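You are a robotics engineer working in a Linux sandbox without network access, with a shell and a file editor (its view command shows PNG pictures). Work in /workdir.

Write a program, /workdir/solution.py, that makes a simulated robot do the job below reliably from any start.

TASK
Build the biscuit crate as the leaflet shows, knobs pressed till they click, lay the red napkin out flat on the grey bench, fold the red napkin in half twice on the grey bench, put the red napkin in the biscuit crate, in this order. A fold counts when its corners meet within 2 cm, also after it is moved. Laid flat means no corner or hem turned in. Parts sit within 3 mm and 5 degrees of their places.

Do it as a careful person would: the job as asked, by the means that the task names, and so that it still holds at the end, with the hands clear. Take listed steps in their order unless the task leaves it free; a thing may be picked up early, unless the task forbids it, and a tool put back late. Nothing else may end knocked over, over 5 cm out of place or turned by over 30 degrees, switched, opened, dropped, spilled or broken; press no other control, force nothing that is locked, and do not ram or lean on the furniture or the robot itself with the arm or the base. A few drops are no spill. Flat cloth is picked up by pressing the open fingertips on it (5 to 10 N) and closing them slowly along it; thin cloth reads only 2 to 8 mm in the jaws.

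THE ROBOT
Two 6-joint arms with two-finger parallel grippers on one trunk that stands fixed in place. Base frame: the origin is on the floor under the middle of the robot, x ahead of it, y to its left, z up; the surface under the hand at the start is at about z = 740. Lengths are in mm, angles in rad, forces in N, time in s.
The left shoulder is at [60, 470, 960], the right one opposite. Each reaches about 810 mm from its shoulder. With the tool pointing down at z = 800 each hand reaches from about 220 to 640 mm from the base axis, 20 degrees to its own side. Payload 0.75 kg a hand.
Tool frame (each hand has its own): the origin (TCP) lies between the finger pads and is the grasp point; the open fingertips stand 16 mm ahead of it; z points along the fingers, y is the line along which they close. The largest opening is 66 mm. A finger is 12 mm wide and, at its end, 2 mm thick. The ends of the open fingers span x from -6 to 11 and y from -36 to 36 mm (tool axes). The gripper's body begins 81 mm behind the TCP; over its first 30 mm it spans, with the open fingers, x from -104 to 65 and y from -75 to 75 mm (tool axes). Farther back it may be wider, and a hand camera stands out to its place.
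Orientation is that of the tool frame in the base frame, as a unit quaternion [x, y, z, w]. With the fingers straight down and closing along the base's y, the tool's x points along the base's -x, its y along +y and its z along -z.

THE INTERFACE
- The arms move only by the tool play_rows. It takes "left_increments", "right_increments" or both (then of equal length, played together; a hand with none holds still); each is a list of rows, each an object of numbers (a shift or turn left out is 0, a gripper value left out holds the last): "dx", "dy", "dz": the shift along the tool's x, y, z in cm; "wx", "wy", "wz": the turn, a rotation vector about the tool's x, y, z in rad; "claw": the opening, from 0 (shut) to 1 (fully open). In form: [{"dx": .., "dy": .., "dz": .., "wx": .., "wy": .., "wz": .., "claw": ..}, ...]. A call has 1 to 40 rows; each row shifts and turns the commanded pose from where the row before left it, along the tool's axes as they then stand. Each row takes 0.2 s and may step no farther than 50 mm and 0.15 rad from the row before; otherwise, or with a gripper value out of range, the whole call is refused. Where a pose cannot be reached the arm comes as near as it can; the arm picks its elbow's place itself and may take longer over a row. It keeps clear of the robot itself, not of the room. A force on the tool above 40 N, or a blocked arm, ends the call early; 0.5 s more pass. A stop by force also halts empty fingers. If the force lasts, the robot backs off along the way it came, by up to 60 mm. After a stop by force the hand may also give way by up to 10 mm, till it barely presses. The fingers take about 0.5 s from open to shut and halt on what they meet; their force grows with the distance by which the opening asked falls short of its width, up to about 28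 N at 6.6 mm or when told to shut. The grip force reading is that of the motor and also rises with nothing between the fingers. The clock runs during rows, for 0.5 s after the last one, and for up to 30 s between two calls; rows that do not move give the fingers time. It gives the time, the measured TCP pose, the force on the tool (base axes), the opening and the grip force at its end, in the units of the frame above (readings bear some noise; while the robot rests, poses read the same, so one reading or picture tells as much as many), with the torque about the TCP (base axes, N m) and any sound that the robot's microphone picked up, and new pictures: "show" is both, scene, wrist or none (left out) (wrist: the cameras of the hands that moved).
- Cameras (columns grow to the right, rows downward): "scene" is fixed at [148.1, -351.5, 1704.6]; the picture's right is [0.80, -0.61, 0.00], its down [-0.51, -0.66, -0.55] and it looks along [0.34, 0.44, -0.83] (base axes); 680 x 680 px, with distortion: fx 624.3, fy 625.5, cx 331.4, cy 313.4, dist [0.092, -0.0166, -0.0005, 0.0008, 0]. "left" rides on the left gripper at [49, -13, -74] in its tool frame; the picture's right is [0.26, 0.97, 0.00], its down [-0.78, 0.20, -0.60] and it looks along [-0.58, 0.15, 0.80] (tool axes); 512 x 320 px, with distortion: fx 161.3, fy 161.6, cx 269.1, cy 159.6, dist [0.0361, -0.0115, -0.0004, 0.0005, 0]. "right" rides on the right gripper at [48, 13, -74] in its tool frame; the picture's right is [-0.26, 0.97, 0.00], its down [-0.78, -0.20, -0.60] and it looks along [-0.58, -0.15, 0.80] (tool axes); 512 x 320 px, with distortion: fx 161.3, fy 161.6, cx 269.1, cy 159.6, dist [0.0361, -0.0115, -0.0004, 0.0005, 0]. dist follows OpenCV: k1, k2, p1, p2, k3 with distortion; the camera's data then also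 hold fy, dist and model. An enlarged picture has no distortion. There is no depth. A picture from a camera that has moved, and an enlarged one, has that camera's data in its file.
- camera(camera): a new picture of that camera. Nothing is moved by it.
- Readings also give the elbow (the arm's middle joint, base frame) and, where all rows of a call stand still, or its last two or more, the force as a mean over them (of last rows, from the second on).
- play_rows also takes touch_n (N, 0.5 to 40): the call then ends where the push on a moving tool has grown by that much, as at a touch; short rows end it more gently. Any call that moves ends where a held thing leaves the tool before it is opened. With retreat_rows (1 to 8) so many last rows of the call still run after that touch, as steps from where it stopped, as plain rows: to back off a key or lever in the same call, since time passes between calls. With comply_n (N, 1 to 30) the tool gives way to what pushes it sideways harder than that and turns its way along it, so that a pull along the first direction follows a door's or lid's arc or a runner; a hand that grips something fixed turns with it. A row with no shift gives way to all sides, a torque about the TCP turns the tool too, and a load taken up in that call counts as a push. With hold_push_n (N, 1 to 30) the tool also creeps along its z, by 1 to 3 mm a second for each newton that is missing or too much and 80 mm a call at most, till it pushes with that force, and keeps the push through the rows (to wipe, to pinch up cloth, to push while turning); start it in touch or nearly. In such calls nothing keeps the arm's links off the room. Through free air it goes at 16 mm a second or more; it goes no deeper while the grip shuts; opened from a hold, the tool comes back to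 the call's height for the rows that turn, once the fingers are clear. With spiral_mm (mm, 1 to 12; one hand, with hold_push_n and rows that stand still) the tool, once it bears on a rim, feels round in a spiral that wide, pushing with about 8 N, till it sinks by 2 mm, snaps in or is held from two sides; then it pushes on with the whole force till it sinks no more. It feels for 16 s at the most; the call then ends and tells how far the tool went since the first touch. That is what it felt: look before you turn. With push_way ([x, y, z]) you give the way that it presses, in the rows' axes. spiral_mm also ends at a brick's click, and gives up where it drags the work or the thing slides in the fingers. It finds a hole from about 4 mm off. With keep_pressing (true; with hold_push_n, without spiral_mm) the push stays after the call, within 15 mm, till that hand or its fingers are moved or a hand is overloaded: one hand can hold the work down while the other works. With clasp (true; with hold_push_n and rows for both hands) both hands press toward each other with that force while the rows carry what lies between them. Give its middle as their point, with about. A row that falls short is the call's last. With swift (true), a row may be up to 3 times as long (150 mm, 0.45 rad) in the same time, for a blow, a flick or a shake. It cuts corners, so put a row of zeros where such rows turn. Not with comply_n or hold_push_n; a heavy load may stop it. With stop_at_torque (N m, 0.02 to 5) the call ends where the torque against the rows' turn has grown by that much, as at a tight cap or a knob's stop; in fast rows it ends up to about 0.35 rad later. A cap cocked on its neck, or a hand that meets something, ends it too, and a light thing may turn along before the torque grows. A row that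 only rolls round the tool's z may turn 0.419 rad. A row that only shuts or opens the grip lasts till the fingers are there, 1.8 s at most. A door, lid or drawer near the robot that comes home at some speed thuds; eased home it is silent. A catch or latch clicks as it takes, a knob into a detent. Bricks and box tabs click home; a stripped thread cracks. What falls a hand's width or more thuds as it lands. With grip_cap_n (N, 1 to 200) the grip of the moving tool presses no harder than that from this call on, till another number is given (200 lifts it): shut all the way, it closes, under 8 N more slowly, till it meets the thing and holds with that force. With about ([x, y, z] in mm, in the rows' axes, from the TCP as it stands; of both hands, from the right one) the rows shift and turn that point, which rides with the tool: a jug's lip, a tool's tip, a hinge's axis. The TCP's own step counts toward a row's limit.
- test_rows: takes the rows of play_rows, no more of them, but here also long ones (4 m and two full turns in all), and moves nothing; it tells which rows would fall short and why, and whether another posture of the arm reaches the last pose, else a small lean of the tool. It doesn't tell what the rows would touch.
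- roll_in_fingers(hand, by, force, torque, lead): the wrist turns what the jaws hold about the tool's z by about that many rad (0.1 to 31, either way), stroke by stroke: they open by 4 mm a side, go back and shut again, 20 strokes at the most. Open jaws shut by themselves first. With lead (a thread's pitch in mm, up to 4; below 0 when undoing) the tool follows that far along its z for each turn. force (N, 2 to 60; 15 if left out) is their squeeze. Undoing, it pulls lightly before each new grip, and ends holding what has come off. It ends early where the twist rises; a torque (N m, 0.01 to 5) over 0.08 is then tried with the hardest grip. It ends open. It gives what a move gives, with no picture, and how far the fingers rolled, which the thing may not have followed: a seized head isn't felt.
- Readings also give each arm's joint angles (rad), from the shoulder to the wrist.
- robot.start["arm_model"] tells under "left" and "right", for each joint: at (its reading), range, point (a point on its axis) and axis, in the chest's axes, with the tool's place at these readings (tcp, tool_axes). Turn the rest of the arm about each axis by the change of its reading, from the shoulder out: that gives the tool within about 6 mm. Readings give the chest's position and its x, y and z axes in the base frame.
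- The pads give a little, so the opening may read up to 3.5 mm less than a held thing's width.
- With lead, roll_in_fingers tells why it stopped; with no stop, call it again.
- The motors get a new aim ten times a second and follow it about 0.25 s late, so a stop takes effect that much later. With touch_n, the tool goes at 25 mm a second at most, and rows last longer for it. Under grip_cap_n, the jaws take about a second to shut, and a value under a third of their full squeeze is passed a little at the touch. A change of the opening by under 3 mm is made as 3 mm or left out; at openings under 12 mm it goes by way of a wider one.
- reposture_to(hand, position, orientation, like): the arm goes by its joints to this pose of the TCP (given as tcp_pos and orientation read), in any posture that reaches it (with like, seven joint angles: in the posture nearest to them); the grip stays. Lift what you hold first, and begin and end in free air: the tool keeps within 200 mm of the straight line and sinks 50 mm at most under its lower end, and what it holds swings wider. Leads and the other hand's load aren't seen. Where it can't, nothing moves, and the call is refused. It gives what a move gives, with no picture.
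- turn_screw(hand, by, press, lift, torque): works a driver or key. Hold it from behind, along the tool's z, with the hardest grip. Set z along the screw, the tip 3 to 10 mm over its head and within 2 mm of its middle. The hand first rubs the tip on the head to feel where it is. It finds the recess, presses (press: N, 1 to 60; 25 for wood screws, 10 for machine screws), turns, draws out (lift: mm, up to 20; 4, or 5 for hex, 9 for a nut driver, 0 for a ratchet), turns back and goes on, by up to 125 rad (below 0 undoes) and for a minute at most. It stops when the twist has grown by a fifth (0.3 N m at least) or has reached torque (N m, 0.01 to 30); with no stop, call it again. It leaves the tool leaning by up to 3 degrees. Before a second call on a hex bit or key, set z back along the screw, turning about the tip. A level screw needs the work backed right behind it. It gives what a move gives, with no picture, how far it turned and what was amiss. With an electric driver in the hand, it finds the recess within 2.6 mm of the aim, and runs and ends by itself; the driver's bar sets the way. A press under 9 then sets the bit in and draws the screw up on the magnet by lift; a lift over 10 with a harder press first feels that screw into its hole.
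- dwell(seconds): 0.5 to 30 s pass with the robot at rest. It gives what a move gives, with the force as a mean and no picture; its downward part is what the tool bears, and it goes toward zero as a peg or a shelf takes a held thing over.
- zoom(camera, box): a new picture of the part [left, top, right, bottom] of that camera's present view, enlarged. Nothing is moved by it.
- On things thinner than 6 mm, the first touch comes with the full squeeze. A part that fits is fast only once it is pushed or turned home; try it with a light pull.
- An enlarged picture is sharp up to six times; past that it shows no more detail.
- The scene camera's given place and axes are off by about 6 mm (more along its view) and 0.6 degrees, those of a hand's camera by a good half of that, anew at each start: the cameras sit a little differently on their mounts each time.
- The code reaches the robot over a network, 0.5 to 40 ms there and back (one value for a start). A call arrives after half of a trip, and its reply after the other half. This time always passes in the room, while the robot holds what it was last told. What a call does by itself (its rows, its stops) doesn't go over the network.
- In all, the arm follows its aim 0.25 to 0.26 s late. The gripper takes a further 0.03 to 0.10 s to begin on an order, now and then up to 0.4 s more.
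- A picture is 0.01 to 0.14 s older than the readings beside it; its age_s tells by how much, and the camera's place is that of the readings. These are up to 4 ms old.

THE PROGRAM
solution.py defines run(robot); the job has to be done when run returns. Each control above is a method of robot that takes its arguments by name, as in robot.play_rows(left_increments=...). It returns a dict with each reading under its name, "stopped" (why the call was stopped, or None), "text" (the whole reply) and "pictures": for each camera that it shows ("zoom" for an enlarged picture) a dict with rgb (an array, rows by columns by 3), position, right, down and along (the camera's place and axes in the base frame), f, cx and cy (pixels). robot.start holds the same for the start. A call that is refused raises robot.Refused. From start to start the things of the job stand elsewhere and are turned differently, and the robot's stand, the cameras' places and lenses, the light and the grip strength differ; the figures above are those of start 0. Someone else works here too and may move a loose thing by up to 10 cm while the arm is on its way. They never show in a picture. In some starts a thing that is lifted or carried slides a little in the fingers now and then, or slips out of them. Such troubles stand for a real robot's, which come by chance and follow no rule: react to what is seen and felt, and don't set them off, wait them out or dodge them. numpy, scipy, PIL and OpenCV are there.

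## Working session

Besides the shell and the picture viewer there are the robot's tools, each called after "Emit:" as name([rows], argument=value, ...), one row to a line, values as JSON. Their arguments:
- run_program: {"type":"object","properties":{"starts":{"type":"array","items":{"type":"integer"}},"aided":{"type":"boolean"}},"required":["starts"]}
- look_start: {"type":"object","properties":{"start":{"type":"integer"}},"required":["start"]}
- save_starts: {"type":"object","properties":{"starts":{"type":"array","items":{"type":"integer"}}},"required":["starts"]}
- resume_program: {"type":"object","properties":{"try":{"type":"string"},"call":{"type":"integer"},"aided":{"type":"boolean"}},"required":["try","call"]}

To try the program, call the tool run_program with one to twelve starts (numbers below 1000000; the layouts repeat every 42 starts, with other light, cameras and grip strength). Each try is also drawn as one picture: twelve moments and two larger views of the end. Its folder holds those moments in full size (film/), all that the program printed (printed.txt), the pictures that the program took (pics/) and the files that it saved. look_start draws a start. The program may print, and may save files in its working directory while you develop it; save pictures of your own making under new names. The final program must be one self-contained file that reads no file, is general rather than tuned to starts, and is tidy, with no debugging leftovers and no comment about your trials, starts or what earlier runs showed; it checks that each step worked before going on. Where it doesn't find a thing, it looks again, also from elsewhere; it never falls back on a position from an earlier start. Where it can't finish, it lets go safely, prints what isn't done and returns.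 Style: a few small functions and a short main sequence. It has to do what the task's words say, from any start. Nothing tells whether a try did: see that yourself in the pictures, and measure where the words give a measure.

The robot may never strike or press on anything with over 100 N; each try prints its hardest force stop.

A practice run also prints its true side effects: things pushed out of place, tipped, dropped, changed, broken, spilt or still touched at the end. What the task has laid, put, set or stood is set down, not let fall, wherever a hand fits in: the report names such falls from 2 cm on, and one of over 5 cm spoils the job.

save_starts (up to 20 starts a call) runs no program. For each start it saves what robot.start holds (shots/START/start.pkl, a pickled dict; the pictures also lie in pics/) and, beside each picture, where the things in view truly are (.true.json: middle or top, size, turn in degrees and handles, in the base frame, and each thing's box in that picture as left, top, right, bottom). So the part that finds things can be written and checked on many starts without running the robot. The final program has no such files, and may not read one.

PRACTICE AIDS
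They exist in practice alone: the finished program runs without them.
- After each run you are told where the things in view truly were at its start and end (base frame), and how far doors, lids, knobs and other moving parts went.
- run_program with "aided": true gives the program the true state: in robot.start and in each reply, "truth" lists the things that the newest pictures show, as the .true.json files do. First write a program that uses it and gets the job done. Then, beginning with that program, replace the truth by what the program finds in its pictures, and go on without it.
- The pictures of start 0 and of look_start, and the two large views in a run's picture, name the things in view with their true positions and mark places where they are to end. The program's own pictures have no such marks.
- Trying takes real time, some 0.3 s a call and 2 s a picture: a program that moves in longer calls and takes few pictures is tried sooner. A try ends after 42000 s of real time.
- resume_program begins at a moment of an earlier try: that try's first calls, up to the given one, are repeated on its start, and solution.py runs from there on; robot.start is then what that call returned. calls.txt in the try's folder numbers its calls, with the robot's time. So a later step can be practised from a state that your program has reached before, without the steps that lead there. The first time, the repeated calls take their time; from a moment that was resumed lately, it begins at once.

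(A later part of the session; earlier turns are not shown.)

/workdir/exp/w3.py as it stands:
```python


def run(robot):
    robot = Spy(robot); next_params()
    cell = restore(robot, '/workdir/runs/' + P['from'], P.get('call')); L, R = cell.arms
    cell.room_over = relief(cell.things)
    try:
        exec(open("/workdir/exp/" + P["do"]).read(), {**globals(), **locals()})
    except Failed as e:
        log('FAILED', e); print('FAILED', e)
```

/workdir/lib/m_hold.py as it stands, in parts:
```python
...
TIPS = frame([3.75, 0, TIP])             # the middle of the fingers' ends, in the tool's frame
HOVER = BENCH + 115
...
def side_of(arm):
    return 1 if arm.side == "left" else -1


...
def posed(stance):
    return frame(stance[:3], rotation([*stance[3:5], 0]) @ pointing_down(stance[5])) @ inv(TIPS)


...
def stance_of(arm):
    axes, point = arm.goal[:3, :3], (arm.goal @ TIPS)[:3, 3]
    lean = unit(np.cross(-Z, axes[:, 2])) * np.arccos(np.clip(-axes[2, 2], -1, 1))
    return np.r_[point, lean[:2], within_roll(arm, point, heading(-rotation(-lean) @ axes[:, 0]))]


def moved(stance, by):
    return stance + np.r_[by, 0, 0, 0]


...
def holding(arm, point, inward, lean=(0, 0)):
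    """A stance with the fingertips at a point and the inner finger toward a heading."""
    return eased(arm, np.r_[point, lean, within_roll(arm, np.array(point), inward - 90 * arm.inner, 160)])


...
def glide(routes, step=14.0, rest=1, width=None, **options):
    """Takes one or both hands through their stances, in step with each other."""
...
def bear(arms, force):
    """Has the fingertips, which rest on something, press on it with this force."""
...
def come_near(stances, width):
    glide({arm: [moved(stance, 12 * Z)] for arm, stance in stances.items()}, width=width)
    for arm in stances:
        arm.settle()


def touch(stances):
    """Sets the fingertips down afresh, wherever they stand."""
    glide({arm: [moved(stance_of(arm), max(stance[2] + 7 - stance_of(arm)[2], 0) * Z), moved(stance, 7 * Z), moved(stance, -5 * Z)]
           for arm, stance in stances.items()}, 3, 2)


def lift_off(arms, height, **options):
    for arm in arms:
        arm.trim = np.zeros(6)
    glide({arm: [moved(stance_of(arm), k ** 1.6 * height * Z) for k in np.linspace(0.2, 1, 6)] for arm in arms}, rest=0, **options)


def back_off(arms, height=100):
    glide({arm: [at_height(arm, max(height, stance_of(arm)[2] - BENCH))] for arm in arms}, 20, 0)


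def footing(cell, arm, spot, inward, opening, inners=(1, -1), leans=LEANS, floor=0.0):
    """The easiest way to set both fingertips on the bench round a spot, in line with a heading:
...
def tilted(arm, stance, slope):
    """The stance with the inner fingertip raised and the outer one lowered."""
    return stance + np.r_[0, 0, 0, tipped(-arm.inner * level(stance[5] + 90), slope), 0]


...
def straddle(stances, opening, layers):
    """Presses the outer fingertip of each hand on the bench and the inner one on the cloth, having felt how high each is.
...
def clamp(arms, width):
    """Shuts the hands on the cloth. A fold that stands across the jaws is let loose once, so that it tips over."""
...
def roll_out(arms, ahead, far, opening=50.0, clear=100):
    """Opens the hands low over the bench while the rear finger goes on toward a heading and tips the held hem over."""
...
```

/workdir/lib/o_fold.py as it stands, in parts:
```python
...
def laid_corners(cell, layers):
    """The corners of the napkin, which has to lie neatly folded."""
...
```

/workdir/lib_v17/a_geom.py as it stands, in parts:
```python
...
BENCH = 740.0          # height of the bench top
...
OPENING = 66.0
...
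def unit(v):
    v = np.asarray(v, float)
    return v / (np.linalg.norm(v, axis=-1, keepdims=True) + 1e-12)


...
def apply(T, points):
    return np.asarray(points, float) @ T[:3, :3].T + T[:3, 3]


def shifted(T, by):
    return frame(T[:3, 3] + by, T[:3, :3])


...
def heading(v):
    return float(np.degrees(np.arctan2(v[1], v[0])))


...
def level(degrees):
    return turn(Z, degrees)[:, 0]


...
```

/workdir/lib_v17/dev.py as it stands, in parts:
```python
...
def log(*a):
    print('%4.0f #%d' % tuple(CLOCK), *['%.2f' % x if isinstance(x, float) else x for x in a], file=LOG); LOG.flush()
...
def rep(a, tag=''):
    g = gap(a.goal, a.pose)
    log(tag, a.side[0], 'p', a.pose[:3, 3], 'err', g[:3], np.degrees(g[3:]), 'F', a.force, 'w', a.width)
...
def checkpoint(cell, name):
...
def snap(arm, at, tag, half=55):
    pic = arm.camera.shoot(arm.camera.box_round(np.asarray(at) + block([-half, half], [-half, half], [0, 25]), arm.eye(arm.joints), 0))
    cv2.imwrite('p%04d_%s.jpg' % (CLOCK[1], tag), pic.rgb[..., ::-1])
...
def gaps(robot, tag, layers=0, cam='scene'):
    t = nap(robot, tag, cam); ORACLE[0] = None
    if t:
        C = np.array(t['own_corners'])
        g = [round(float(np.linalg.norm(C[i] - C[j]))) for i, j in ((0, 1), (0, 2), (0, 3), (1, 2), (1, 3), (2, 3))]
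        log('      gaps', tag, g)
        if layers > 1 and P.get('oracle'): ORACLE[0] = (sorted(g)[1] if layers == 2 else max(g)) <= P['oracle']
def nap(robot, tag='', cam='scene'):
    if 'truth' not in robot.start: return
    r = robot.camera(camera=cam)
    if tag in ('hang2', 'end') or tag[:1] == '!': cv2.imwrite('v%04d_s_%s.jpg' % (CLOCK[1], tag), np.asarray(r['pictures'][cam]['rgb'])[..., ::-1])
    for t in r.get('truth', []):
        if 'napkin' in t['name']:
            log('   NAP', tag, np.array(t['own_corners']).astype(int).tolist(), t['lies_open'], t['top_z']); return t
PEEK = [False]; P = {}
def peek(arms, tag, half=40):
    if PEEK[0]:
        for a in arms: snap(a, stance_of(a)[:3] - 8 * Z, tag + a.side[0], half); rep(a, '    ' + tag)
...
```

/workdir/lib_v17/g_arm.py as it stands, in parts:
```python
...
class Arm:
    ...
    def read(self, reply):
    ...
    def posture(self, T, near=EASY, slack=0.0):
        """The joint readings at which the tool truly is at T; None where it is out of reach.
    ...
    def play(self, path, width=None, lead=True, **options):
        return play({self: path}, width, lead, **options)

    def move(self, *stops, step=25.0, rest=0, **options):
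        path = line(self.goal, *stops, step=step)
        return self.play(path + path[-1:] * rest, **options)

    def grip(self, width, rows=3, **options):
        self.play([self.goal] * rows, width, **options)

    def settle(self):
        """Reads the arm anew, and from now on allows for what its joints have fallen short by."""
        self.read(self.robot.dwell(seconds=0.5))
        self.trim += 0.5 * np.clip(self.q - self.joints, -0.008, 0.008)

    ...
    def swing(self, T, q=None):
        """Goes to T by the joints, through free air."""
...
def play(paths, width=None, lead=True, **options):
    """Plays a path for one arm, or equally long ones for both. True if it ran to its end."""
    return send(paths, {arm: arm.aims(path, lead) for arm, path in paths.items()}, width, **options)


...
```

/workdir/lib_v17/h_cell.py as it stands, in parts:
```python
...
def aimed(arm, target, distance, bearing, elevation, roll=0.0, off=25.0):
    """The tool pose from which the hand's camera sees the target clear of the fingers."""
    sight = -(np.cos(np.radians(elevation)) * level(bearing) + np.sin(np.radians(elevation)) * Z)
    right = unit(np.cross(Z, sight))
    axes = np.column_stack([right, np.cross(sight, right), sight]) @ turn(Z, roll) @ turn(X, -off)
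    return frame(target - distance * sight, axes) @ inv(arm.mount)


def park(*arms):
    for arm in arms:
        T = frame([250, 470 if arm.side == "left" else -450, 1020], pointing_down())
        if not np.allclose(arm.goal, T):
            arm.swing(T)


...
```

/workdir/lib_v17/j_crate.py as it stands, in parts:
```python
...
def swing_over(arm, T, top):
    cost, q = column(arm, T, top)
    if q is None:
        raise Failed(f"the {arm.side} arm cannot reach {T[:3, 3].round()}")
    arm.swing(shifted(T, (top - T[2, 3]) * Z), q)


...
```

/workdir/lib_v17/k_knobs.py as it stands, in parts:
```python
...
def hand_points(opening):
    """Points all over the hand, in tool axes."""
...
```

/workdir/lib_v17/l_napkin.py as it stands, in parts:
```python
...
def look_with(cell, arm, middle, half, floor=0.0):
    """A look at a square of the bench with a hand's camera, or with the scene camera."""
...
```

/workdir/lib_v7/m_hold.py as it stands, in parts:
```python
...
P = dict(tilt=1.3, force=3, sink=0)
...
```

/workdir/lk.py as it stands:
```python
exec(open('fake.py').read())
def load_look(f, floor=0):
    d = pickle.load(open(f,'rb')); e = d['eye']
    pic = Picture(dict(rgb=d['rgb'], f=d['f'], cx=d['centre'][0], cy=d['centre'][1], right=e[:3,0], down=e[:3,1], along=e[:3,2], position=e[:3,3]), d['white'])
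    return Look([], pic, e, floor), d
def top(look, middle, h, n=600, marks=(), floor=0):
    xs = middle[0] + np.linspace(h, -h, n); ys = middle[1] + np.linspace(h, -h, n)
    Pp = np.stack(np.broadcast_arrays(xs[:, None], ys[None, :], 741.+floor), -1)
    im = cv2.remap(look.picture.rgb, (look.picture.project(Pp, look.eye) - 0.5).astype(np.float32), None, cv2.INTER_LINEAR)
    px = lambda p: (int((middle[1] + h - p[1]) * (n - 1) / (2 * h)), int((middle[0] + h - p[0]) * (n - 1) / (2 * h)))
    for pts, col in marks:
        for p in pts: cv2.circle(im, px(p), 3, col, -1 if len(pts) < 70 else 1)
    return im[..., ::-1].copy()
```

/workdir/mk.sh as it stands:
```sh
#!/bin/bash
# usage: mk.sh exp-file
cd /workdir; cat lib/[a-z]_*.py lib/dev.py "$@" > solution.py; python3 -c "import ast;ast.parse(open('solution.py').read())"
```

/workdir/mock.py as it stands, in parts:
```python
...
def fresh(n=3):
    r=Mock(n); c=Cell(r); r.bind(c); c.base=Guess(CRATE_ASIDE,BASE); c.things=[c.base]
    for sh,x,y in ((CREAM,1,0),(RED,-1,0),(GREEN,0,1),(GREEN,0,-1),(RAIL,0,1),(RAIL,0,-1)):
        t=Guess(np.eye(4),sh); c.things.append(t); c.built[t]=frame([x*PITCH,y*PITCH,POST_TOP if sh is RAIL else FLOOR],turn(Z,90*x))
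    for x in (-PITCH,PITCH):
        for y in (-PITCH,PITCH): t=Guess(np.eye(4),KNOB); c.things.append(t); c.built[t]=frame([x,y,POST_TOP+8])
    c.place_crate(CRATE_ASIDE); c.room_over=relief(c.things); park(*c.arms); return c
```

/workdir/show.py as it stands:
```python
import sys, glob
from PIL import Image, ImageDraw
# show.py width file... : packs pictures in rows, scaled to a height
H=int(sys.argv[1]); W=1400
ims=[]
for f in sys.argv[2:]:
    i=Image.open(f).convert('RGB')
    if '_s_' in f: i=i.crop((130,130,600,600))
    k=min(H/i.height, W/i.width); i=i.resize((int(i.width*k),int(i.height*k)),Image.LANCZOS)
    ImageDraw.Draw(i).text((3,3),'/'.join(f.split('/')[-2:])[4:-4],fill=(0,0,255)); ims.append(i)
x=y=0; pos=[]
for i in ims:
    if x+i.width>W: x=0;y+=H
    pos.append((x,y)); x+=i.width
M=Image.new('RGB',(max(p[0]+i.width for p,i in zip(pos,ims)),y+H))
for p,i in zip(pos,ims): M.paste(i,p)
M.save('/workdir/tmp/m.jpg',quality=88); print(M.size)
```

View /workdir/tmp/m.jpg

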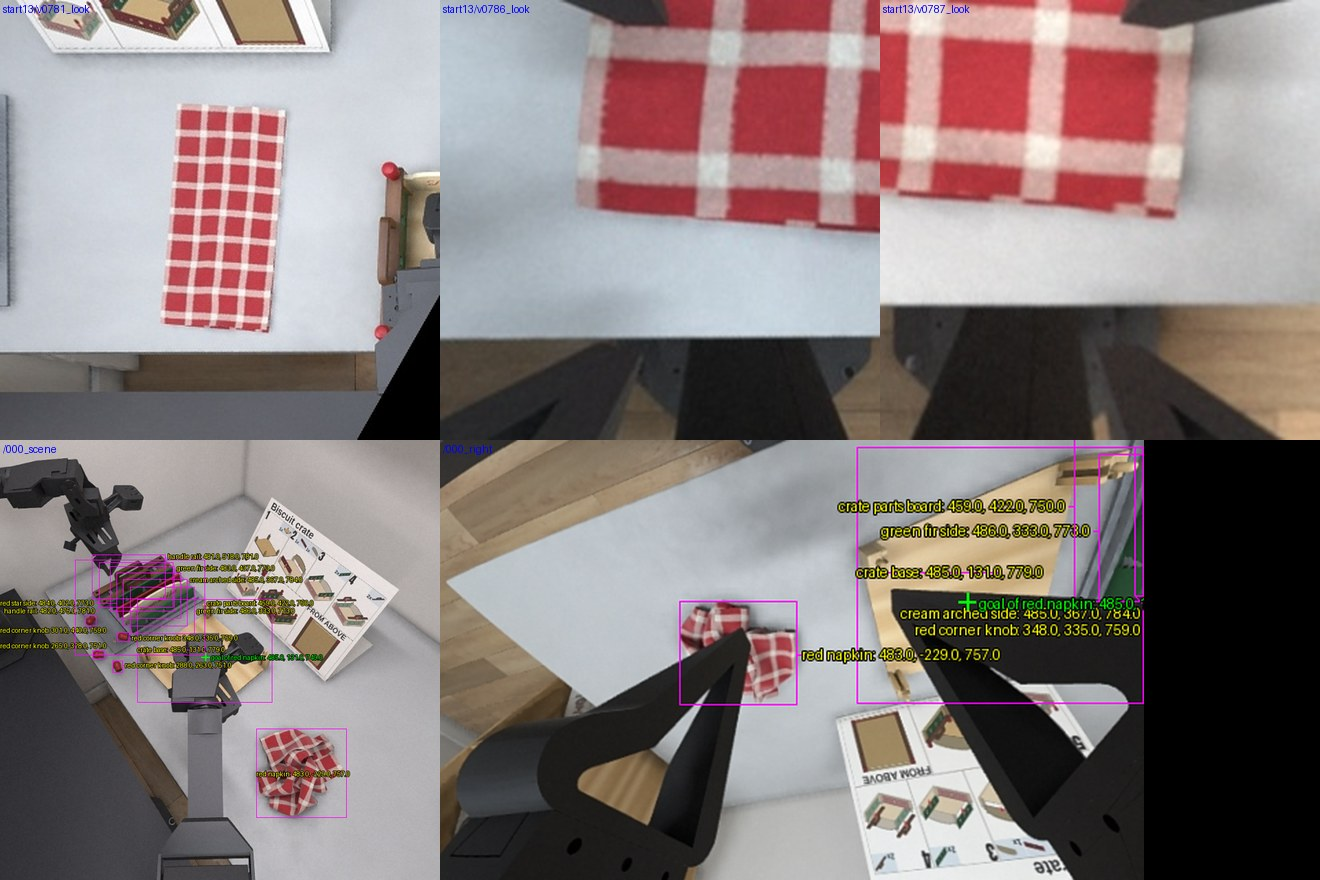

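```bash
cd /workdir; cat > exp/d_p.py <<'EOF'
PEEK[0] = True
arm = R
def C(cam='scene'): return np.array(nap(robot, 'x', cam)['own_corners'], float)
tip = np.array([605., -106, BENCH + 3]); ax, ay = -level(-4.6), level(85.4)
at = lambda a, b, up=0: holding(arm, tip + a * ax + b * ay + up * Z, 135)
def press(a, b, force, tag):
    come_near({arm: at(a, b)}, 0); touch({arm: at(a, b)}); bear([arm], force)
    gaps(robot, 'on' + tag, cam='right')
    lift_off([arm], 40); gaps(robot, 'off' + tag, cam='right')
glide({arm: [at(45, 40, 60)]}, 14, 1, 0)
gaps(robot, 'before', cam='right'); snap(arm, tip + 10 * ax + 10 * ay, 'before', 40)
come_near({arm: at(45, 40)}, 0); touch({arm: at(45, 40)})
h = (arm.pose @ TIPS)[2, 3] - tip[2]; log('TRACE top', h)
glide({arm: [at(45, 40, h + 6)]}, 3, 1); arm.settle()
glide({arm: [at(6, 6, h + 4)]}, 4); rep(arm, 'TRACE')
gaps(robot, 'onwipe', cam='right')
lift_off([arm], 40); gaps(robot, 'offwipe', cam='right')
press(24, 26, 10, 'crease')
press(24, 10, 10, 'side')
press(8, 8, 10, 'tip')
snap(arm, tip + 10 * ax + 10 * ay, 'after', 40)
back_off([arm])
checkpoint(cell, 'patted')
EOF
echo '[{"from":"138_start13/twice814.pkl","call":814,"do":"d_p.py","oracle":70}]' > tmp/params.json; ./mk.sh exp/w3.py
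```

```text
(no output)
```

Emit:
resume_program(try="138_start13", call=814, aided=true)

```text
start 13: the program ran to its end; ended at 1130 s after 36 calls; force stops 0; side effects: none; picture: runs/139_start13/film.png
truly, at the start (base frame, mm): crate base middle [464.0, 87.0, 779.0], turned -101.0 degrees; green fir side middle [499.0, 437.0, 773.0], turned 0.0 degrees; red star side middle [499.0, 402.0, 773.0], turned 0.0 degrees; cream arched side middle [499.0, 367.0, 784.0], turned 0.0 degrees; green fir side middle [500.0, 332.0, 773.0], turned 0.0 degrees; handle rail middle [499.0, 518.0, 781.0], turned 0.0 degrees; handle rail middle [499.0, 475.0, 781.0], turned 0.0 degrees; red corner knob middle [296.0, 506.0, 751.0], turned -63.0 degrees; red corner knob middle [282.0, 429.0, 751.0], turned -5.0 degrees; red corner knob middle [377.0, 285.0, 751.0], turned -68.0 degrees; red corner knob middle [286.0, 331.0, 751.0], turned 159.0 degrees; red napkin middle [483.0, -229.0, 757.0], its own corners [[441.0, -255.0, 740.0], [388.0, -229.0, 757.0], [434.0, -199.0, 771.0], [572.0, -304.0, 741.0]], 25% lying open; grey bench top [645.0, 30.0, 740.0], turned 90.0 degrees; biscuit crate top [464.0, 87.0, 749.0], turned -101.0 degrees; crate parts board middle [474.0, 422.0, 750.0], turned -90.0 degrees
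truly, at the end (base frame, mm): crate base middle [370.0, -406.0, 779.0], turned -93.0 degrees; red star side middle [255.0, -401.0, 775.0], turned -93.0 degrees; cream arched side middle [485.0, -410.0, 786.0], turned 87.0 degrees; green fir side middle [375.0, -291.0, 775.0], turned -3.0 degrees; handle rail middle [375.0, -291.0, 822.0], turned -3.0 degrees; red corner knob middle [490.0, -296.0, 823.0], turned 63.0 degrees; red corner knob middle [260.0, -286.0, 823.0], turned 121.0 degrees; red napkin middle [532.0, -22.0, 743.0], its own corners [[602.0, -91.0, 763.0], [597.0, -107.0, 741.0], [599.0, -107.0, 742.0], [607.0, -103.0, 756.0]], 26% lying open; grey bench top [645.0, 30.0, 740.0], turned 90.0 degrees; biscuit crate leaflet middle [795.0, 30.0, 873.0], turned -90.0 degrees; crate parts board middle [474.0, 422.0, 750.0], turned -90.0 degrees
```

```bash
cd /workdir; grep "NAP\|TRACE\|FAIL\|STOP" runs/139_start13/log.txt | cut -c1-170; python3 show.py 400 runs/139_start13/p*.jpg
```

```text
1088 #817    NAP before [[602, -91, 763], [597, -107, 741], [599, -107, 742], [607, -103, 756]] 0.26 763.00
1093 #821 TRACE top 29.80
1101 #824 TRACE r p [603.  -98.  821.6] err [ 7.3  3.3 28.9] [ 1.5 -2.3  0. ] F [11.2  7.8 -4.2] w 0.00
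1101 #825    NAP onwipe [[602, -91, 763], [597, -107, 741], [599, -107, 742], [607, -103, 756]] 0.26 763.00
1103 #827    NAP offwipe [[602, -91, 763], [597, -107, 741], [599, -107, 742], [607, -103, 756]] 0.26 763.00
1110 #832    NAP oncrease [[602, -91, 763], [597, -107, 741], [599, -107, 742], [607, -103, 756]] 0.26 763.00
1112 #834    NAP offcrease [[602, -91, 763], [597, -107, 741], [599, -107, 742], [607, -103, 756]] 0.26 763.00
1118 #839    NAP onside [[602, -91, 763], [597, -107, 741], [599, -107, 742], [607, -103, 756]] 0.26 763.00
1120 #841    NAP offside [[602, -91, 763], [597, -107, 741], [599, -107, 742], [607, -103, 756]] 0.26 763.00
1127 #846    NAP ontip [[602, -91, 763], [597, -107, 741], [599, -107, 742], [607, -103, 756]] 0.26 763.00
1129 #848    NAP offtip [[602, -91, 763], [597, -107, 741], [599, -107, 742], [607, -103, 756]] 0.26 763.00
(1280, 400)
```

View /workdir/tmp/m.jpg

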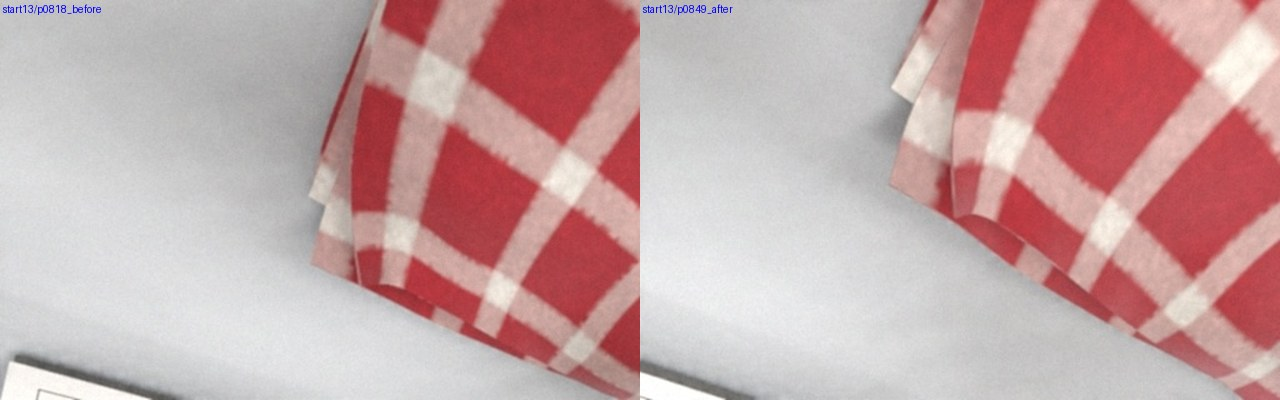

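```bash
cd /workdir; cat runs/139_start13/log.txt | grep -v NAP | tail -20 | cut -c1-160; ls runs/139_start13/film | head -20; cat > t36.py <<'EOF'
exec(open('mock.py').read())
c=fresh(); arm=c.right
for inner in (1,-1):
  arm.inner=inner
  for inward in (90,135,180):
    s=holding(arm,[600,-98,743],inward); T=posed(s)
    print(inner,inward,s.round(2),arm.posture(T).round(2),c.room_over(apply(T,hand_points(0)[hand_points(0)[:,2]<-5])))
print(footing(c,arm,np.array([600,-98,743]),135,0))
EOF
python3 t36.py
```

```text
   0 #0 PARAMS {'from': '138_start13/twice814.pkl', 'call': 814, 'do': 'd_p.py', 'oracle': 70}
1082 #815    TRUTH green fir side [ 364. -521.  775.]
1082 #815    TRUTH green fir side [ 375. -291.  775.]
1082 #815    TRUTH crate parts board [474. 422. 750.]
1082 #815    TRUTH red star side [ 255. -401.  775.]
1082 #815    TRUTH cream arched side [ 485. -410.  786.]
1082 #815    TRUTH crate base [ 370. -406.  779.]
1088 #817       gaps before [28, 27, 15, 2, 18, 17]
1093 #821 TRACE top 29.80
1101 #824 TRACE r p [603.  -98.  821.6] err [ 7.3  3.3 28.9] [ 1.5 -2.3  0. ] F [11.2  7.8 -4.2] w 0.00
1101 #825       gaps onwipe [28, 27, 15, 2, 18, 17]
1103 #827       gaps offwipe [28, 27, 15, 2, 18, 17]
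1110 #832       gaps oncrease [28, 27, 15, 2, 18, 17]
1112 #834       gaps offcrease [28, 27, 15, 2, 18, 17]
1118 #839       gaps onside [28, 27, 15, 2, 18, 17]
1120 #841       gaps offside [28, 27, 15, 2, 18, 17]
1127 #846       gaps ontip [28, 27, 15, 2, 18, 17]
1129 #848       gaps offtip [28, 27, 15, 2, 18, 17]
1130 #850 CHECKPOINT patted
00_1033s.png
01_1033s.png
02_1033s.png
03_1080s.png
04_1080s.png
05_1080s.png
06_1080s.png
07_1080s.png
08_1080s.png
09_1130s.png
10_1130s.png
11_1130s.png
1 90 [600.   -98.   743.     0.31  -0.44  -0.  ] [0.6  1.   1.07 0.   0.53 0.6 ] 13.000207585626299
1 135 [600.   -98.   743.     0.31  -0.44  45.  ] [ 0.6   1.    1.07 -0.    0.53 -0.18] 14.52110124001183
1 180 [600.   -98.   743.     0.31  -0.44  90.  ] [ 0.61  0.99  1.08 -0.01  0.53 -0.96] 13.054177140696765
-1 90 [600.   -98.   743.     0.31  -0.44 180.  ] [ 0.61  0.98  1.11 -0.    0.51 -2.53] 12.128089555674137
-1 135 [ 600.    -98.    743.      0.31   -0.44 -125.43] [0.6  0.98 1.12 0.   0.5  2.79] 12.730067574129407
-1 180 [600.   -98.   743.     0.31  -0.44 -90.  ] [0.6  0.98 1.11 0.01 0.51 2.16] 12.453223216734727
(1.8105864583198077, array([600. , -98. , 744.8,   0.4,  -0.4,  45. ]), 1)
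```

```bash
cd /workdir; echo '[{"from":"138_start13/twice814.pkl","do":"d_p.py","oracle":70}]' > tmp/params.json; ./mk.sh exp/w3.py
```

```text
(no output)
```

Emit:
resume_program(try="138_start13", call=814, aided=true)

```text
start 13: the program ran to its end; ended at 1127 s after 35 calls; force stops 0; side effects: none; picture: runs/140_start13/film.png
truly, at the start (base frame, mm): crate base middle [464.0, 87.0, 779.0], turned -101.0 degrees; green fir side middle [499.0, 437.0, 773.0], turned 0.0 degrees; red star side middle [499.0, 402.0, 773.0], turned 0.0 degrees; cream arched side middle [499.0, 367.0, 784.0], turned 0.0 degrees; green fir side middle [500.0, 332.0, 773.0], turned 0.0 degrees; handle rail middle [499.0, 518.0, 781.0], turned 0.0 degrees; handle rail middle [499.0, 475.0, 781.0], turned 0.0 degrees; red corner knob middle [296.0, 506.0, 751.0], turned -63.0 degrees; red corner knob middle [282.0, 429.0, 751.0], turned -5.0 degrees; red corner knob middle [377.0, 285.0, 751.0], turned -68.0 degrees; red corner knob middle [286.0, 331.0, 751.0], turned 159.0 degrees; red napkin middle [483.0, -229.0, 757.0], its own corners [[441.0, -255.0, 740.0], [388.0, -229.0, 757.0], [434.0, -199.0, 771.0], [572.0, -304.0, 741.0]], 25% lying open; grey bench top [645.0, 30.0, 740.0], turned 90.0 degrees; biscuit crate top [464.0, 87.0, 749.0], turned -101.0 degrees; crate parts board middle [474.0, 422.0, 750.0], turned -90.0 degrees
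truly, at the end (base frame, mm): crate base middle [370.0, -406.0, 779.0], turned -93.0 degrees; red star side middle [255.0, -401.0, 775.0], turned -93.0 degrees; cream arched side middle [485.0, -410.0, 786.0], turned 87.0 degrees; green fir side middle [375.0, -291.0, 775.0], turned -3.0 degrees; handle rail middle [375.0, -291.0, 822.0], turned -3.0 degrees; red corner knob middle [490.0, -296.0, 823.0], turned 63.0 degrees; red corner knob middle [260.0, -286.0, 823.0], turned 121.0 degrees; red napkin middle [535.0, -20.0, 743.0], its own corners [[606.0, -87.0, 764.0], [601.0, -103.0, 741.0], [603.0, -103.0, 741.0], [613.0, -98.0, 756.0]], 26% lying open; grey bench top [645.0, 30.0, 740.0], turned 90.0 degrees; biscuit crate leaflet middle [795.0, 30.0, 873.0], turned -90.0 degrees; crate parts board middle [474.0, 422.0, 750.0], turned -90.0 degrees
```

```bash
cd /workdir; grep "NAP\|TRACE\|FAIL\|STOP" runs/140_start13/log.txt | cut -c1-170; python3 show.py 400 runs/140_start13/p*.jpg
```

```text
1087 #816    NAP before [[602, -91, 763], [597, -107, 741], [599, -107, 742], [607, -103, 756]] 0.26 763.00
1092 #820 TRACE top 3.15
1098 #823 TRACE r p [ 594.4 -102.7  763.8] err [-0.5 -0.8 -1.9] [-0.1  0.1 -0.1] F [-2.  -1.7  3.2] w 0.00
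1098 #824    NAP onwipe [[605, -87, 764], [601, -103, 741], [603, -103, 742], [611, -99, 756]] 0.26 764.00
1100 #826    NAP offwipe [[605, -87, 764], [601, -103, 741], [603, -103, 742], [611, -99, 756]] 0.26 764.00
1107 #831    NAP oncrease [[607, -87, 763], [604, -100, 740], [606, -100, 741], [615, -96, 756]] 0.27 763.00
1109 #833    NAP offcrease [[606, -88, 763], [601, -103, 741], [603, -103, 741], [613, -98, 756]] 0.26 763.00
1115 #838    NAP onside [[605, -84, 765], [601, -103, 741], [604, -102, 741], [613, -98, 756]] 0.26 765.00
1117 #840    NAP offside [[606, -87, 764], [601, -103, 741], [603, -103, 741], [613, -98, 756]] 0.26 764.00
1124 #845    NAP ontip [[606, -87, 764], [601, -103, 741], [603, -103, 741], [613, -98, 756]] 0.26 764.00
1125 #847    NAP offtip [[606, -87, 764], [601, -103, 741], [603, -103, 741], [613, -98, 756]] 0.26 764.00
(1280, 400)
```

View /workdir/tmp/m.jpg

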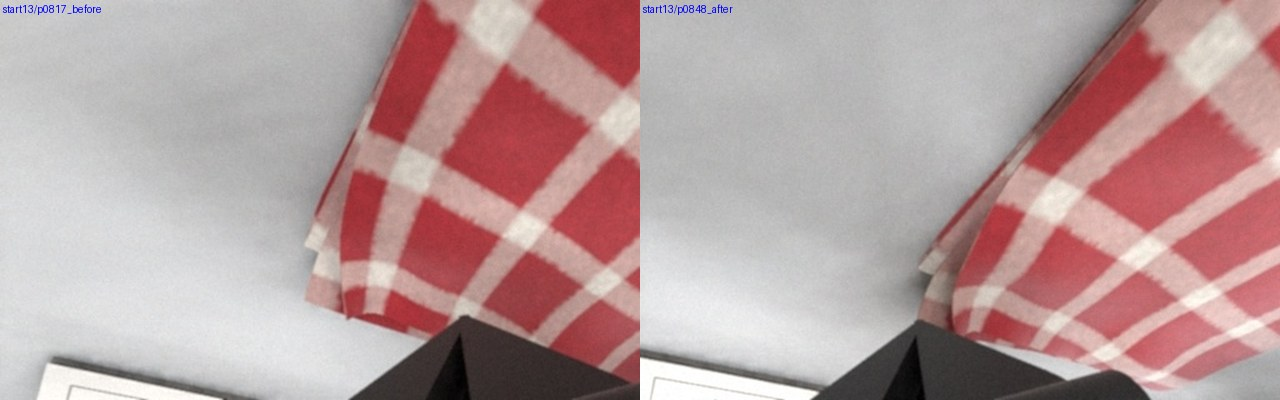

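```bash
cd /workdir; cat > exp/d_v.py <<'EOF'
tip = np.array(P.get('tip', [595., -90, BENCH + 8]))
for arm, views in ((R, ((-95, 22), (-130, 25), (-175, 35))), (L, ((150, 25), (100, 30)))):
    for bearing, el in views:
        for dist in (190, 230, 270, 320):
            T = aimed(arm, tip, dist, bearing, el, 0, -20)
            if arm.posture(T) is not None and cell.room_over(apply(T, hand_points(66))) > 8: break
        else: log('TRACE none', bearing); continue
        arm.swing(shifted(T, 80 * Z)); arm.move(T); arm.grip(66, 2)
        snap(arm, tip - 8 * Z, 'b%d' % bearing, 35); arm.move(shifted(T, 80 * Z))
    park(arm)
EOF
echo '[{"from":"138_start13/twice814.pkl","do":"d_v.py","oracle":70}]' > tmp/params.json; ./mk.sh exp/w3.py
```

```text
(no output)
```

Emit:
resume_program(try="138_start13", call=814, aided=true)

```text
start 13: the program ran to its end; ended at 1105 s after 17 calls; force stops 0; side effects: none; picture: runs/141_start13/film.png
truly, at the start (base frame, mm): crate base middle [464.0, 87.0, 779.0], turned -101.0 degrees; green fir side middle [499.0, 437.0, 773.0], turned 0.0 degrees; red star side middle [499.0, 402.0, 773.0], turned 0.0 degrees; cream arched side middle [499.0, 367.0, 784.0], turned 0.0 degrees; green fir side middle [500.0, 332.0, 773.0], turned 0.0 degrees; handle rail middle [499.0, 518.0, 781.0], turned 0.0 degrees; handle rail middle [499.0, 475.0, 781.0], turned 0.0 degrees; red corner knob middle [296.0, 506.0, 751.0], turned -63.0 degrees; red corner knob middle [282.0, 429.0, 751.0], turned -5.0 degrees; red corner knob middle [377.0, 285.0, 751.0], turned -68.0 degrees; red corner knob middle [286.0, 331.0, 751.0], turned 159.0 degrees; red napkin middle [483.0, -229.0, 757.0], its own corners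 [[441.0, -255.0, 740.0], [388.0, -229.0, 757.0], [434.0, -199.0, 771.0], [572.0, -304.0, 741.0]], 25% lying open; grey bench top [645.0, 30.0, 740.0], turned 90.0 degrees; biscuit crate top [464.0, 87.0, 749.0], turned -101.0 degrees; crate parts board middle [474.0, 422.0, 750.0], turned -90.0 degrees
truly, at the end (base frame, mm): crate base middle [370.0, -406.0, 779.0], turned -93.0 degrees; green fir side middle [364.0, -521.0, 775.0], turned 177.0 degrees; red star side middle [255.0, -401.0, 775.0], turned -93.0 degrees; cream arched side middle [485.0, -410.0, 786.0], turned 87.0 degrees; green fir side middle [375.0, -291.0, 775.0], turned -3.0 degrees; handle rail middle [364.0, -521.0, 821.0], turned 177.0 degrees; handle rail middle [375.0, -291.0, 822.0], turned -3.0 degrees; red corner knob middle [249.0, -515.0, 823.0], turned 47.0 degrees; red corner knob middle [490.0, -296.0, 823.0], turned 63.0 degrees; red corner knob middle [479.0, -526.0, 823.0], turned -50.0 degrees; red corner knob middle [260.0, -286.0, 823.0], turned 121.0 degrees; red napkin middle [532.0, -22.0, 743.0], its own corners [[602.0, -91.0, 763.0], [597.0, -107.0, 741.0], [599.0, -107.0, 742.0], [607.0, -103.0, 756.0]], 26% lying open; grey bench top [645.0, 30.0, 740.0], turned 90.0 degrees; biscuit crate top [370.0, -406.0, 749.0], turned -93.0 degrees; crate parts board middle [474.0, 422.0, 750.0], turned -90.0 degrees
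```

```bash
cd /workdir; grep "NAP\|TRACE\|FAIL\|STOP" runs/141_start13/log.txt | cut -c1-170; python3 show.py 400 runs/141_start13/p*.jpg
```

```text
1089 #819 TRACE none -130
1103 #830 TRACE none 100
(1280, 800)
```

View /workdir/tmp/m.jpg

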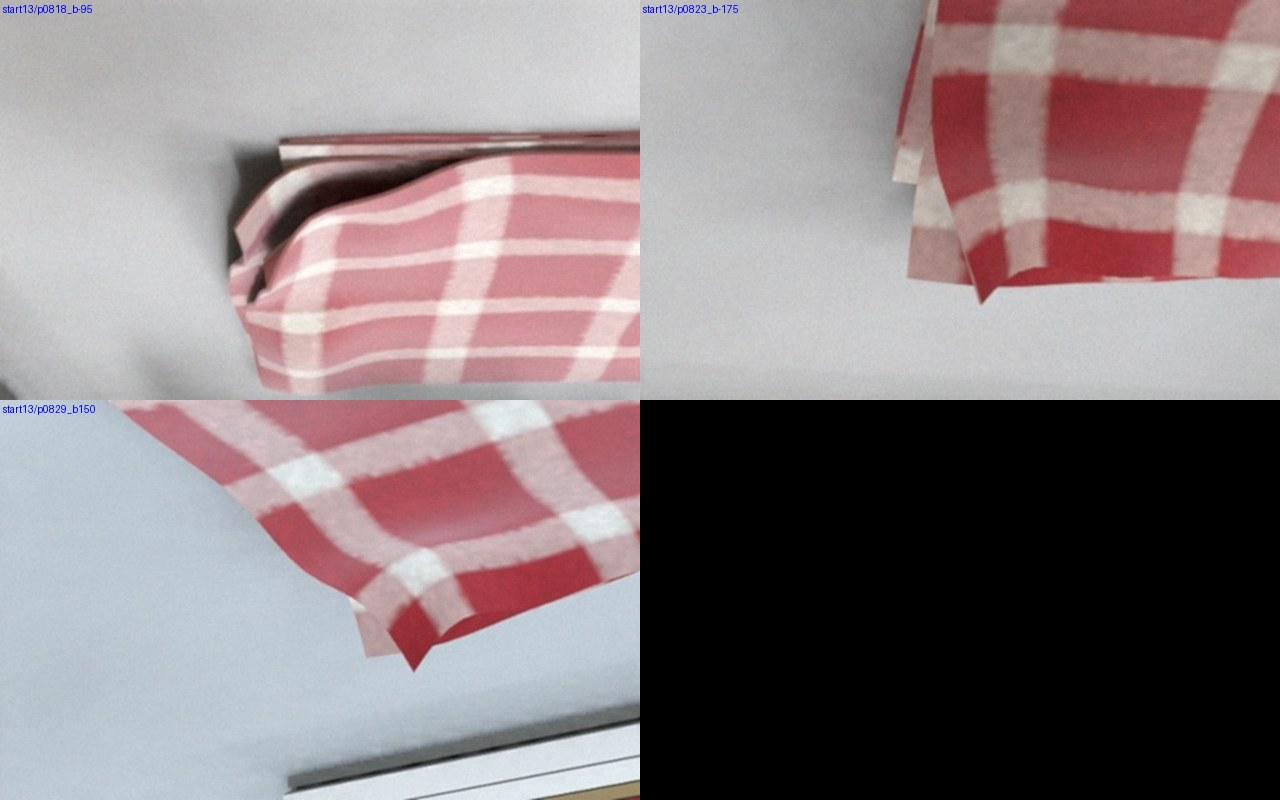

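```bash
cd /workdir; cat > exp/d_t.py <<'EOF'
PEEK[0] = P.get('peek', False)
corners = laid_corners(cell, 2)
inward = heading(corners[1:3].mean(0) - corners.mean(0)); u = unit(corners[3] - corners[0])
ends = {L: corners[[3, 2]] - P.get('sideL', 26) * u, R: corners[:2] + P.get('sideR', 26) * u}
depth = P.get('depth', 48); opening = min(depth + 16, 66); k = depth - 48
def plan(arm, point):
    _, stance, arm.inner = footing(cell, arm, point + (depth + 1 - opening / 2) * level(inward), inward, opening, [-side_of(arm)], -side_of(arm) * np.array(P.get('leans', {}).get(arm.side, [0.3, 0.4, 0.5])))
    log('plan', stance); return stance
stances = {arm: plan(arm, ends[arm][0]) for arm in ends}
for arm, stance in stances.items(): swing_over(arm, posed(stance), HOVER)
glide({arm: [moved(stance, 55 * Z)] for arm, stance in stances.items()}, 20, 2, OPENING)
stances = {arm: plan(arm, look_with(cell, arm, ends[arm][0], 60).edge(ends[arm][0], inward)) for arm in ends}
lean = {arm: stances[arm][3:5] for arm in ends}
rises = straddle(stances, opening, 2)
starts = {arm: (tilted(arm, stance_of(arm), -rise / opening), arm.trim) for arm, rise in rises.items()}
pose = lambda arm, w: posed(moved(tilted(arm, starts[arm][0], rises[arm] / max(w, 10)), (opening - w) * 0.5 * arm.inner * level(starts[arm][0][5] + 90)))
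stop = P.get('stop', 7)
for _ in range(4):
    widths = np.r_[np.arange(max(a.width for a in ends) - 4, stop + 2, -4), stop]
    for arm in rises: arm.trim = starts[arm][1]
    if play({arm: [pose(arm, w) for w in widths] for arm in rises}, widths, False, grip_cap_n=200) or 'force' in R.stopped: break
log('TRACE gathered', [(a.width, a.squeeze) for a in ends]); peek([R], 'g', 28)
clamp(ends, P.get('grip', 2.3))
lift_off(ends, 24, grip_cap_n=P.get('cap', 8))
log('TRACE up', [(a.width, a.squeeze) for a in ends])
gaps(robot, 'scooped'); peek([R], 'up')
route = lambda *stops: {arm: [holding(arm, far + along * level(inward) + up * Z, inward, lean[arm]) for along, up in stops] for arm, (_, far) in ends.items()}
glide(route((-280 + k, 45), (-235, 85), (-172, 105 - k), (-116 - k, 75), (-92 - k, 52)), 10, 2)
gaps(robot, 'apex')
for arm, end in ends.items():
    edge = look_with(cell, arm, end[1], 60).edge(end[1], inward + 180)
    end[1] = end[1] - 10 * level(inward) if edge is None else edge
glide(route(*P.get('way', [(-62 - k, 35), (-44 - k, 20)])), 10, 2)
gaps(robot, 'down'); peek([R], 'down')
roll_out(cell.arms, inward, *P.get('roll', (34, 44)))
gaps(robot, 'out')
checkpoint(cell, 'twice')
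EOF
python3 - <<'EOF'
import json
b={"from":"135_start13/once758.pkl","call":777,"do":"d_t.py","oracle":70,"peek":True}
json.dump([dict(b,grip=4.2,cap=4,stop=8),dict(b,sideR=50,sideL=18),dict(b,grip=4.2,cap=4,stop=8,sideR=42,sideL=20)],open('/workdir/tmp/params.json','w'))
EOF
./mk.sh exp/w3.py
```

```text
(no output)
```

Emit:
resume_program(try="135_start13", call=777, aided=true)

```text
start 13: the program ran to its end; ended at 1080 s after 35 calls; force stops 1, the hardest at 52 N; side effects: none; picture: runs/142_start13/film.png
truly, at the start (base frame, mm): crate base middle [464.0, 87.0, 779.0], turned -101.0 degrees; green fir side middle [499.0, 437.0, 773.0], turned 0.0 degrees; red star side middle [499.0, 402.0, 773.0], turned 0.0 degrees; cream arched side middle [499.0, 367.0, 784.0], turned 0.0 degrees; green fir side middle [500.0, 332.0, 773.0], turned 0.0 degrees; handle rail middle [499.0, 518.0, 781.0], turned 0.0 degrees; handle rail middle [499.0, 475.0, 781.0], turned 0.0 degrees; red corner knob middle [296.0, 506.0, 751.0], turned -63.0 degrees; red corner knob middle [282.0, 429.0, 751.0], turned -5.0 degrees; red corner knob middle [377.0, 285.0, 751.0], turned -68.0 degrees; red corner knob middle [286.0, 331.0, 751.0], turned 159.0 degrees; red napkin middle [483.0, -229.0, 757.0], its own corners [[441.0, -255.0, 740.0], [388.0, -229.0, 757.0], [434.0, -199.0, 771.0], [572.0, -304.0, 741.0]], 25% lying open; grey bench top [645.0, 30.0, 740.0], turned 90.0 degrees; biscuit crate top [464.0, 87.0, 749.0], turned -101.0 degrees; crate parts board middle [474.0, 422.0, 750.0], turned -90.0 degrees
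truly, at the end (base frame, mm): crate base middle [370.0, -406.0, 779.0], turned -93.0 degrees; red star side middle [255.0, -401.0, 775.0], turned -93.0 degrees; cream arched side middle [485.0, -410.0, 786.0], turned 87.0 degrees; green fir side middle [375.0, -291.0, 775.0], turned -3.0 degrees; handle rail middle [375.0, -291.0, 822.0], turned -3.0 degrees; red corner knob middle [490.0, -296.0, 823.0], turned 63.0 degrees; red napkin middle [524.0, -23.0, 743.0], its own corners [[587.0, -108.0, 754.0], [601.0, -103.0, 741.0], [603.0, -103.0, 744.0], [592.0, -113.0, 748.0]], 27% lying open; grey bench top [645.0, 30.0, 740.0], turned 90.0 degrees; biscuit crate leaflet middle [795.0, 30.0, 873.0], turned -90.0 degrees; crate parts board middle [474.0, 422.0, 750.0], turned -90.0 degrees
```

Emit:
resume_program(try="135_start13", call=777, aided=true)

```text
start 13: the program ran to its end; ended at 1080 s after 33 calls; force stops 1, the hardest at 48 N; side effects: none; picture: runs/143_start13/film.png
truly, at the start (base frame, mm): crate base middle [464.0, 87.0, 779.0], turned -101.0 degrees; green fir side middle [499.0, 437.0, 773.0], turned 0.0 degrees; red star side middle [499.0, 402.0, 773.0], turned 0.0 degrees; cream arched side middle [499.0, 367.0, 784.0], turned 0.0 degrees; green fir side middle [500.0, 332.0, 773.0], turned 0.0 degrees; handle rail middle [499.0, 518.0, 781.0], turned 0.0 degrees; handle rail middle [499.0, 475.0, 781.0], turned 0.0 degrees; red corner knob middle [296.0, 506.0, 751.0], turned -63.0 degrees; red corner knob middle [282.0, 429.0, 751.0], turned -5.0 degrees; red corner knob middle [377.0, 285.0, 751.0], turned -68.0 degrees; red corner knob middle [286.0, 331.0, 751.0], turned 159.0 degrees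; red napkin middle [483.0, -229.0, 757.0], its own corners [[441.0, -255.0, 740.0], [388.0, -229.0, 757.0], [434.0, -199.0, 771.0], [572.0, -304.0, 741.0]], 25% lying open; grey bench top [645.0, 30.0, 740.0], turned 90.0 degrees; biscuit crate top [464.0, 87.0, 749.0], turned -101.0 degrees; crate parts board middle [474.0, 422.0, 750.0], turned -90.0 degrees
truly, at the end (base frame, mm): crate base middle [370.0, -406.0, 779.0], turned -93.0 degrees; red star side middle [255.0, -401.0, 775.0], turned -93.0 degrees; cream arched side middle [485.0, -410.0, 786.0], turned 87.0 degrees; green fir side middle [375.0, -291.0, 775.0], turned -3.0 degrees; handle rail middle [375.0, -291.0, 822.0], turned -3.0 degrees; red corner knob middle [490.0, -296.0, 823.0], turned 63.0 degrees; red napkin middle [521.0, -20.0, 743.0], its own corners [[585.0, -104.0, 754.0], [593.0, -105.0, 741.0], [593.0, -106.0, 744.0], [594.0, -106.0, 745.0]], 26% lying open; grey bench top [645.0, 30.0, 740.0], turned 90.0 degrees; biscuit crate leaflet middle [795.0, 30.0, 873.0], turned -90.0 degrees; crate parts board middle [474.0, 422.0, 750.0], turned -90.0 degrees
```

Emit:
resume_program(try="135_start13", call=777, aided=true)

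```text
start 13: the program ran to its end; ended at 1080 s after 34 calls; force stops 0; side effects: none; picture: runs/144_start13/film.png
truly, at the start (base frame, mm): crate base middle [464.0, 87.0, 779.0], turned -101.0 degrees; green fir side middle [499.0, 437.0, 773.0], turned 0.0 degrees; red star side middle [499.0, 402.0, 773.0], turned 0.0 degrees; cream arched side middle [499.0, 367.0, 784.0], turned 0.0 degrees; green fir side middle [500.0, 332.0, 773.0], turned 0.0 degrees; handle rail middle [499.0, 518.0, 781.0], turned 0.0 degrees; handle rail middle [499.0, 475.0, 781.0], turned 0.0 degrees; red corner knob middle [296.0, 506.0, 751.0], turned -63.0 degrees; red corner knob middle [282.0, 429.0, 751.0], turned -5.0 degrees; red corner knob middle [377.0, 285.0, 751.0], turned -68.0 degrees; red corner knob middle [286.0, 331.0, 751.0], turned 159.0 degrees; red napkin middle [483.0, -229.0, 757.0], its own corners [[441.0, -255.0, 740.0], [388.0, -229.0, 757.0], [434.0, -199.0, 771.0], [572.0, -304.0, 741.0]], 25% lying open; grey bench top [645.0, 30.0, 740.0], turned 90.0 degrees; biscuit crate top [464.0, 87.0, 749.0], turned -101.0 degrees; crate parts board middle [474.0, 422.0, 750.0], turned -90.0 degrees
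truly, at the end (base frame, mm): crate base middle [370.0, -406.0, 779.0], turned -93.0 degrees; red star side middle [255.0, -401.0, 775.0], turned -93.0 degrees; cream arched side middle [485.0, -410.0, 786.0], turned 87.0 degrees; green fir side middle [375.0, -291.0, 775.0], turned -3.0 degrees; handle rail middle [375.0, -291.0, 822.0], turned -3.0 degrees; red corner knob middle [490.0, -296.0, 823.0], turned 63.0 degrees; red napkin middle [526.0, -25.0, 743.0], its own corners [[590.0, -110.0, 754.0], [601.0, -108.0, 741.0], [602.0, -109.0, 744.0], [597.0, -112.0, 748.0]], 27% lying open; grey bench top [645.0, 30.0, 740.0], turned 90.0 degrees; biscuit crate leaflet middle [795.0, 30.0, 873.0], turned -90.0 degrees; crate parts board middle [474.0, 422.0, 750.0], turned -90.0 degrees
```

```bash
cd /workdir; for n in 142 143 144; do grep "PARAMS\|NAP\|TRACE\|FAIL\|STOP\|clamp\|straddle\|gaps out" runs/${n}_start13/log.txt | cut -c1-150; done; python3 show.py 270 runs/14[234]_start13/p*.jpg
```

```text
   0 #0 PARAMS {'from': '135_start13/once758.pkl', 'call': 777, 'do': 'd_t.py', 'oracle': 70, 'peek': True, 'grip': 4.2, 'cap': 4, 'stop': 8}
1037 #782    NAP laid2 [[273, -83, 741], [609, -111, 741], [611, -111, 744], [277, -82, 745]] 0.51 748.00
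1058 #794   straddle [0.8 0.7 0.3 1.5] [ 1.8  0.9 -0.1  1.8]
1062 #795    STOP play_rows stopped in row 14 (right hand): the held thing left the tool; the commanded pose is now the measured one
1064 #796 TRACE gathered [(7.9, 0.0), (7.6, 0.0)]
1064 #798    STOP play_rows stopped in row 1 (right hand): the force on the tool passed its limit at 52 N (the readings are from after the stop); the 
1065 #799   clamp [(4.3, 3.0), (3.3, 30.2)]
1067 #800 TRACE up [(4.3, 2.6), (3.0, 29.8)]
1067 #801    NAP scooped [[314, -87, 759], [597, -103, 741], [598, -104, 744], [312, -89, 761]] 0.44 783.00
1074 #804    NAP apex [[517, -103, 785], [597, -103, 741], [599, -104, 744], [515, -105, 787]] 0.27 807.00
1076 #808    NAP down [[554, -104, 750], [601, -103, 741], [603, -103, 744], [552, -106, 751]] 0.26 776.00
1080 #812    NAP out [[587, -108, 754], [601, -103, 741], [603, -103, 744], [592, -113, 748]] 0.27 756.00
1080 #812       gaps out [20, 20, 9, 4, 15, 15]
   0 #0 PARAMS {'from': '135_start13/once758.pkl', 'call': 777, 'do': 'd_t.py', 'oracle': 70, 'peek': True, 'sideR': 50, 'sideL': 18}
1037 #782    NAP laid2 [[273, -83, 741], [609, -111, 741], [611, -111, 744], [277, -82, 745]] 0.51 748.00
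1058 #794   straddle [ 1.1  0.4 -0.   1.2] [1.5 0.8 0.2 1.6]
1062 #795    STOP play_rows stopped in row 15 (right hand): the force on the tool passed its limit at 48 N (the readings are from after the stop); the
1062 #795 TRACE gathered [(6.9, 0.0), (6.6, 10.3)]
1065 #797   clamp [(2.6, 25.4), (4.3, 14.5)]
1067 #798 TRACE up [(2.6, 25.7), (3.6, 6.3)]
1067 #799    NAP scooped [[284, -74, 761], [594, -104, 741], [594, -105, 744], [285, -74, 766]] 0.45 786.00
1074 #802    NAP apex [[502, -94, 781], [593, -104, 741], [593, -105, 744], [498, -89, 788]] 0.26 810.00
1076 #806    NAP down [[530, -94, 744], [593, -104, 741], [593, -105, 744], [526, -90, 750]] 0.25 779.00
1080 #810    NAP out [[585, -104, 754], [593, -105, 741], [593, -106, 744], [594, -106, 745]] 0.26 761.00
1080 #810       gaps out [15, 13, 13, 3, 4, 1]
   0 #0 PARAMS {'from': '135_start13/once758.pkl', 'call': 777, 'do': 'd_t.py', 'oracle': 70, 'peek': True, 'grip': 4.2, 'cap': 4, 'stop': 8, 'sideR':
1037 #782    NAP laid2 [[273, -83, 741], [609, -111, 741], [611, -111, 744], [277, -82, 745]] 0.51 748.00
1058 #794   straddle [0.8 0.4 0.1 1.2] [ 1.8  0.6 -0.2  1.3]
1062 #795    STOP play_rows stopped in row 14 (right hand): the held thing left the tool; the commanded pose is now the measured one
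1063 #796 TRACE gathered [(7.6, 0.0), (5.6, 10.6)]
1065 #798   clamp [(5.6, 8.1), (5.6, 10.6)]
1067 #799 TRACE up [(5.6, 2.8), (4.6, 2.1)]
1067 #800    NAP scooped [[310, -83, 758], [599, -108, 741], [601, -109, 744], [306, -76, 762]] 0.44 779.00
1074 #803    NAP apex [[507, -100, 783], [599, -108, 741], [601, -109, 744], [502, -94, 788]] 0.28 805.00
1076 #807    NAP down [[548, -104, 749], [601, -108, 741], [602, -109, 744], [541, -99, 753]] 0.26 773.00
1080 #811    NAP out [[590, -110, 754], [601, -108, 741], [602, -109, 744], [597, -112, 748]] 0.27 758.00
1080 #811       gaps out [17, 16, 9, 3, 9, 7]
(1296, 810)
```

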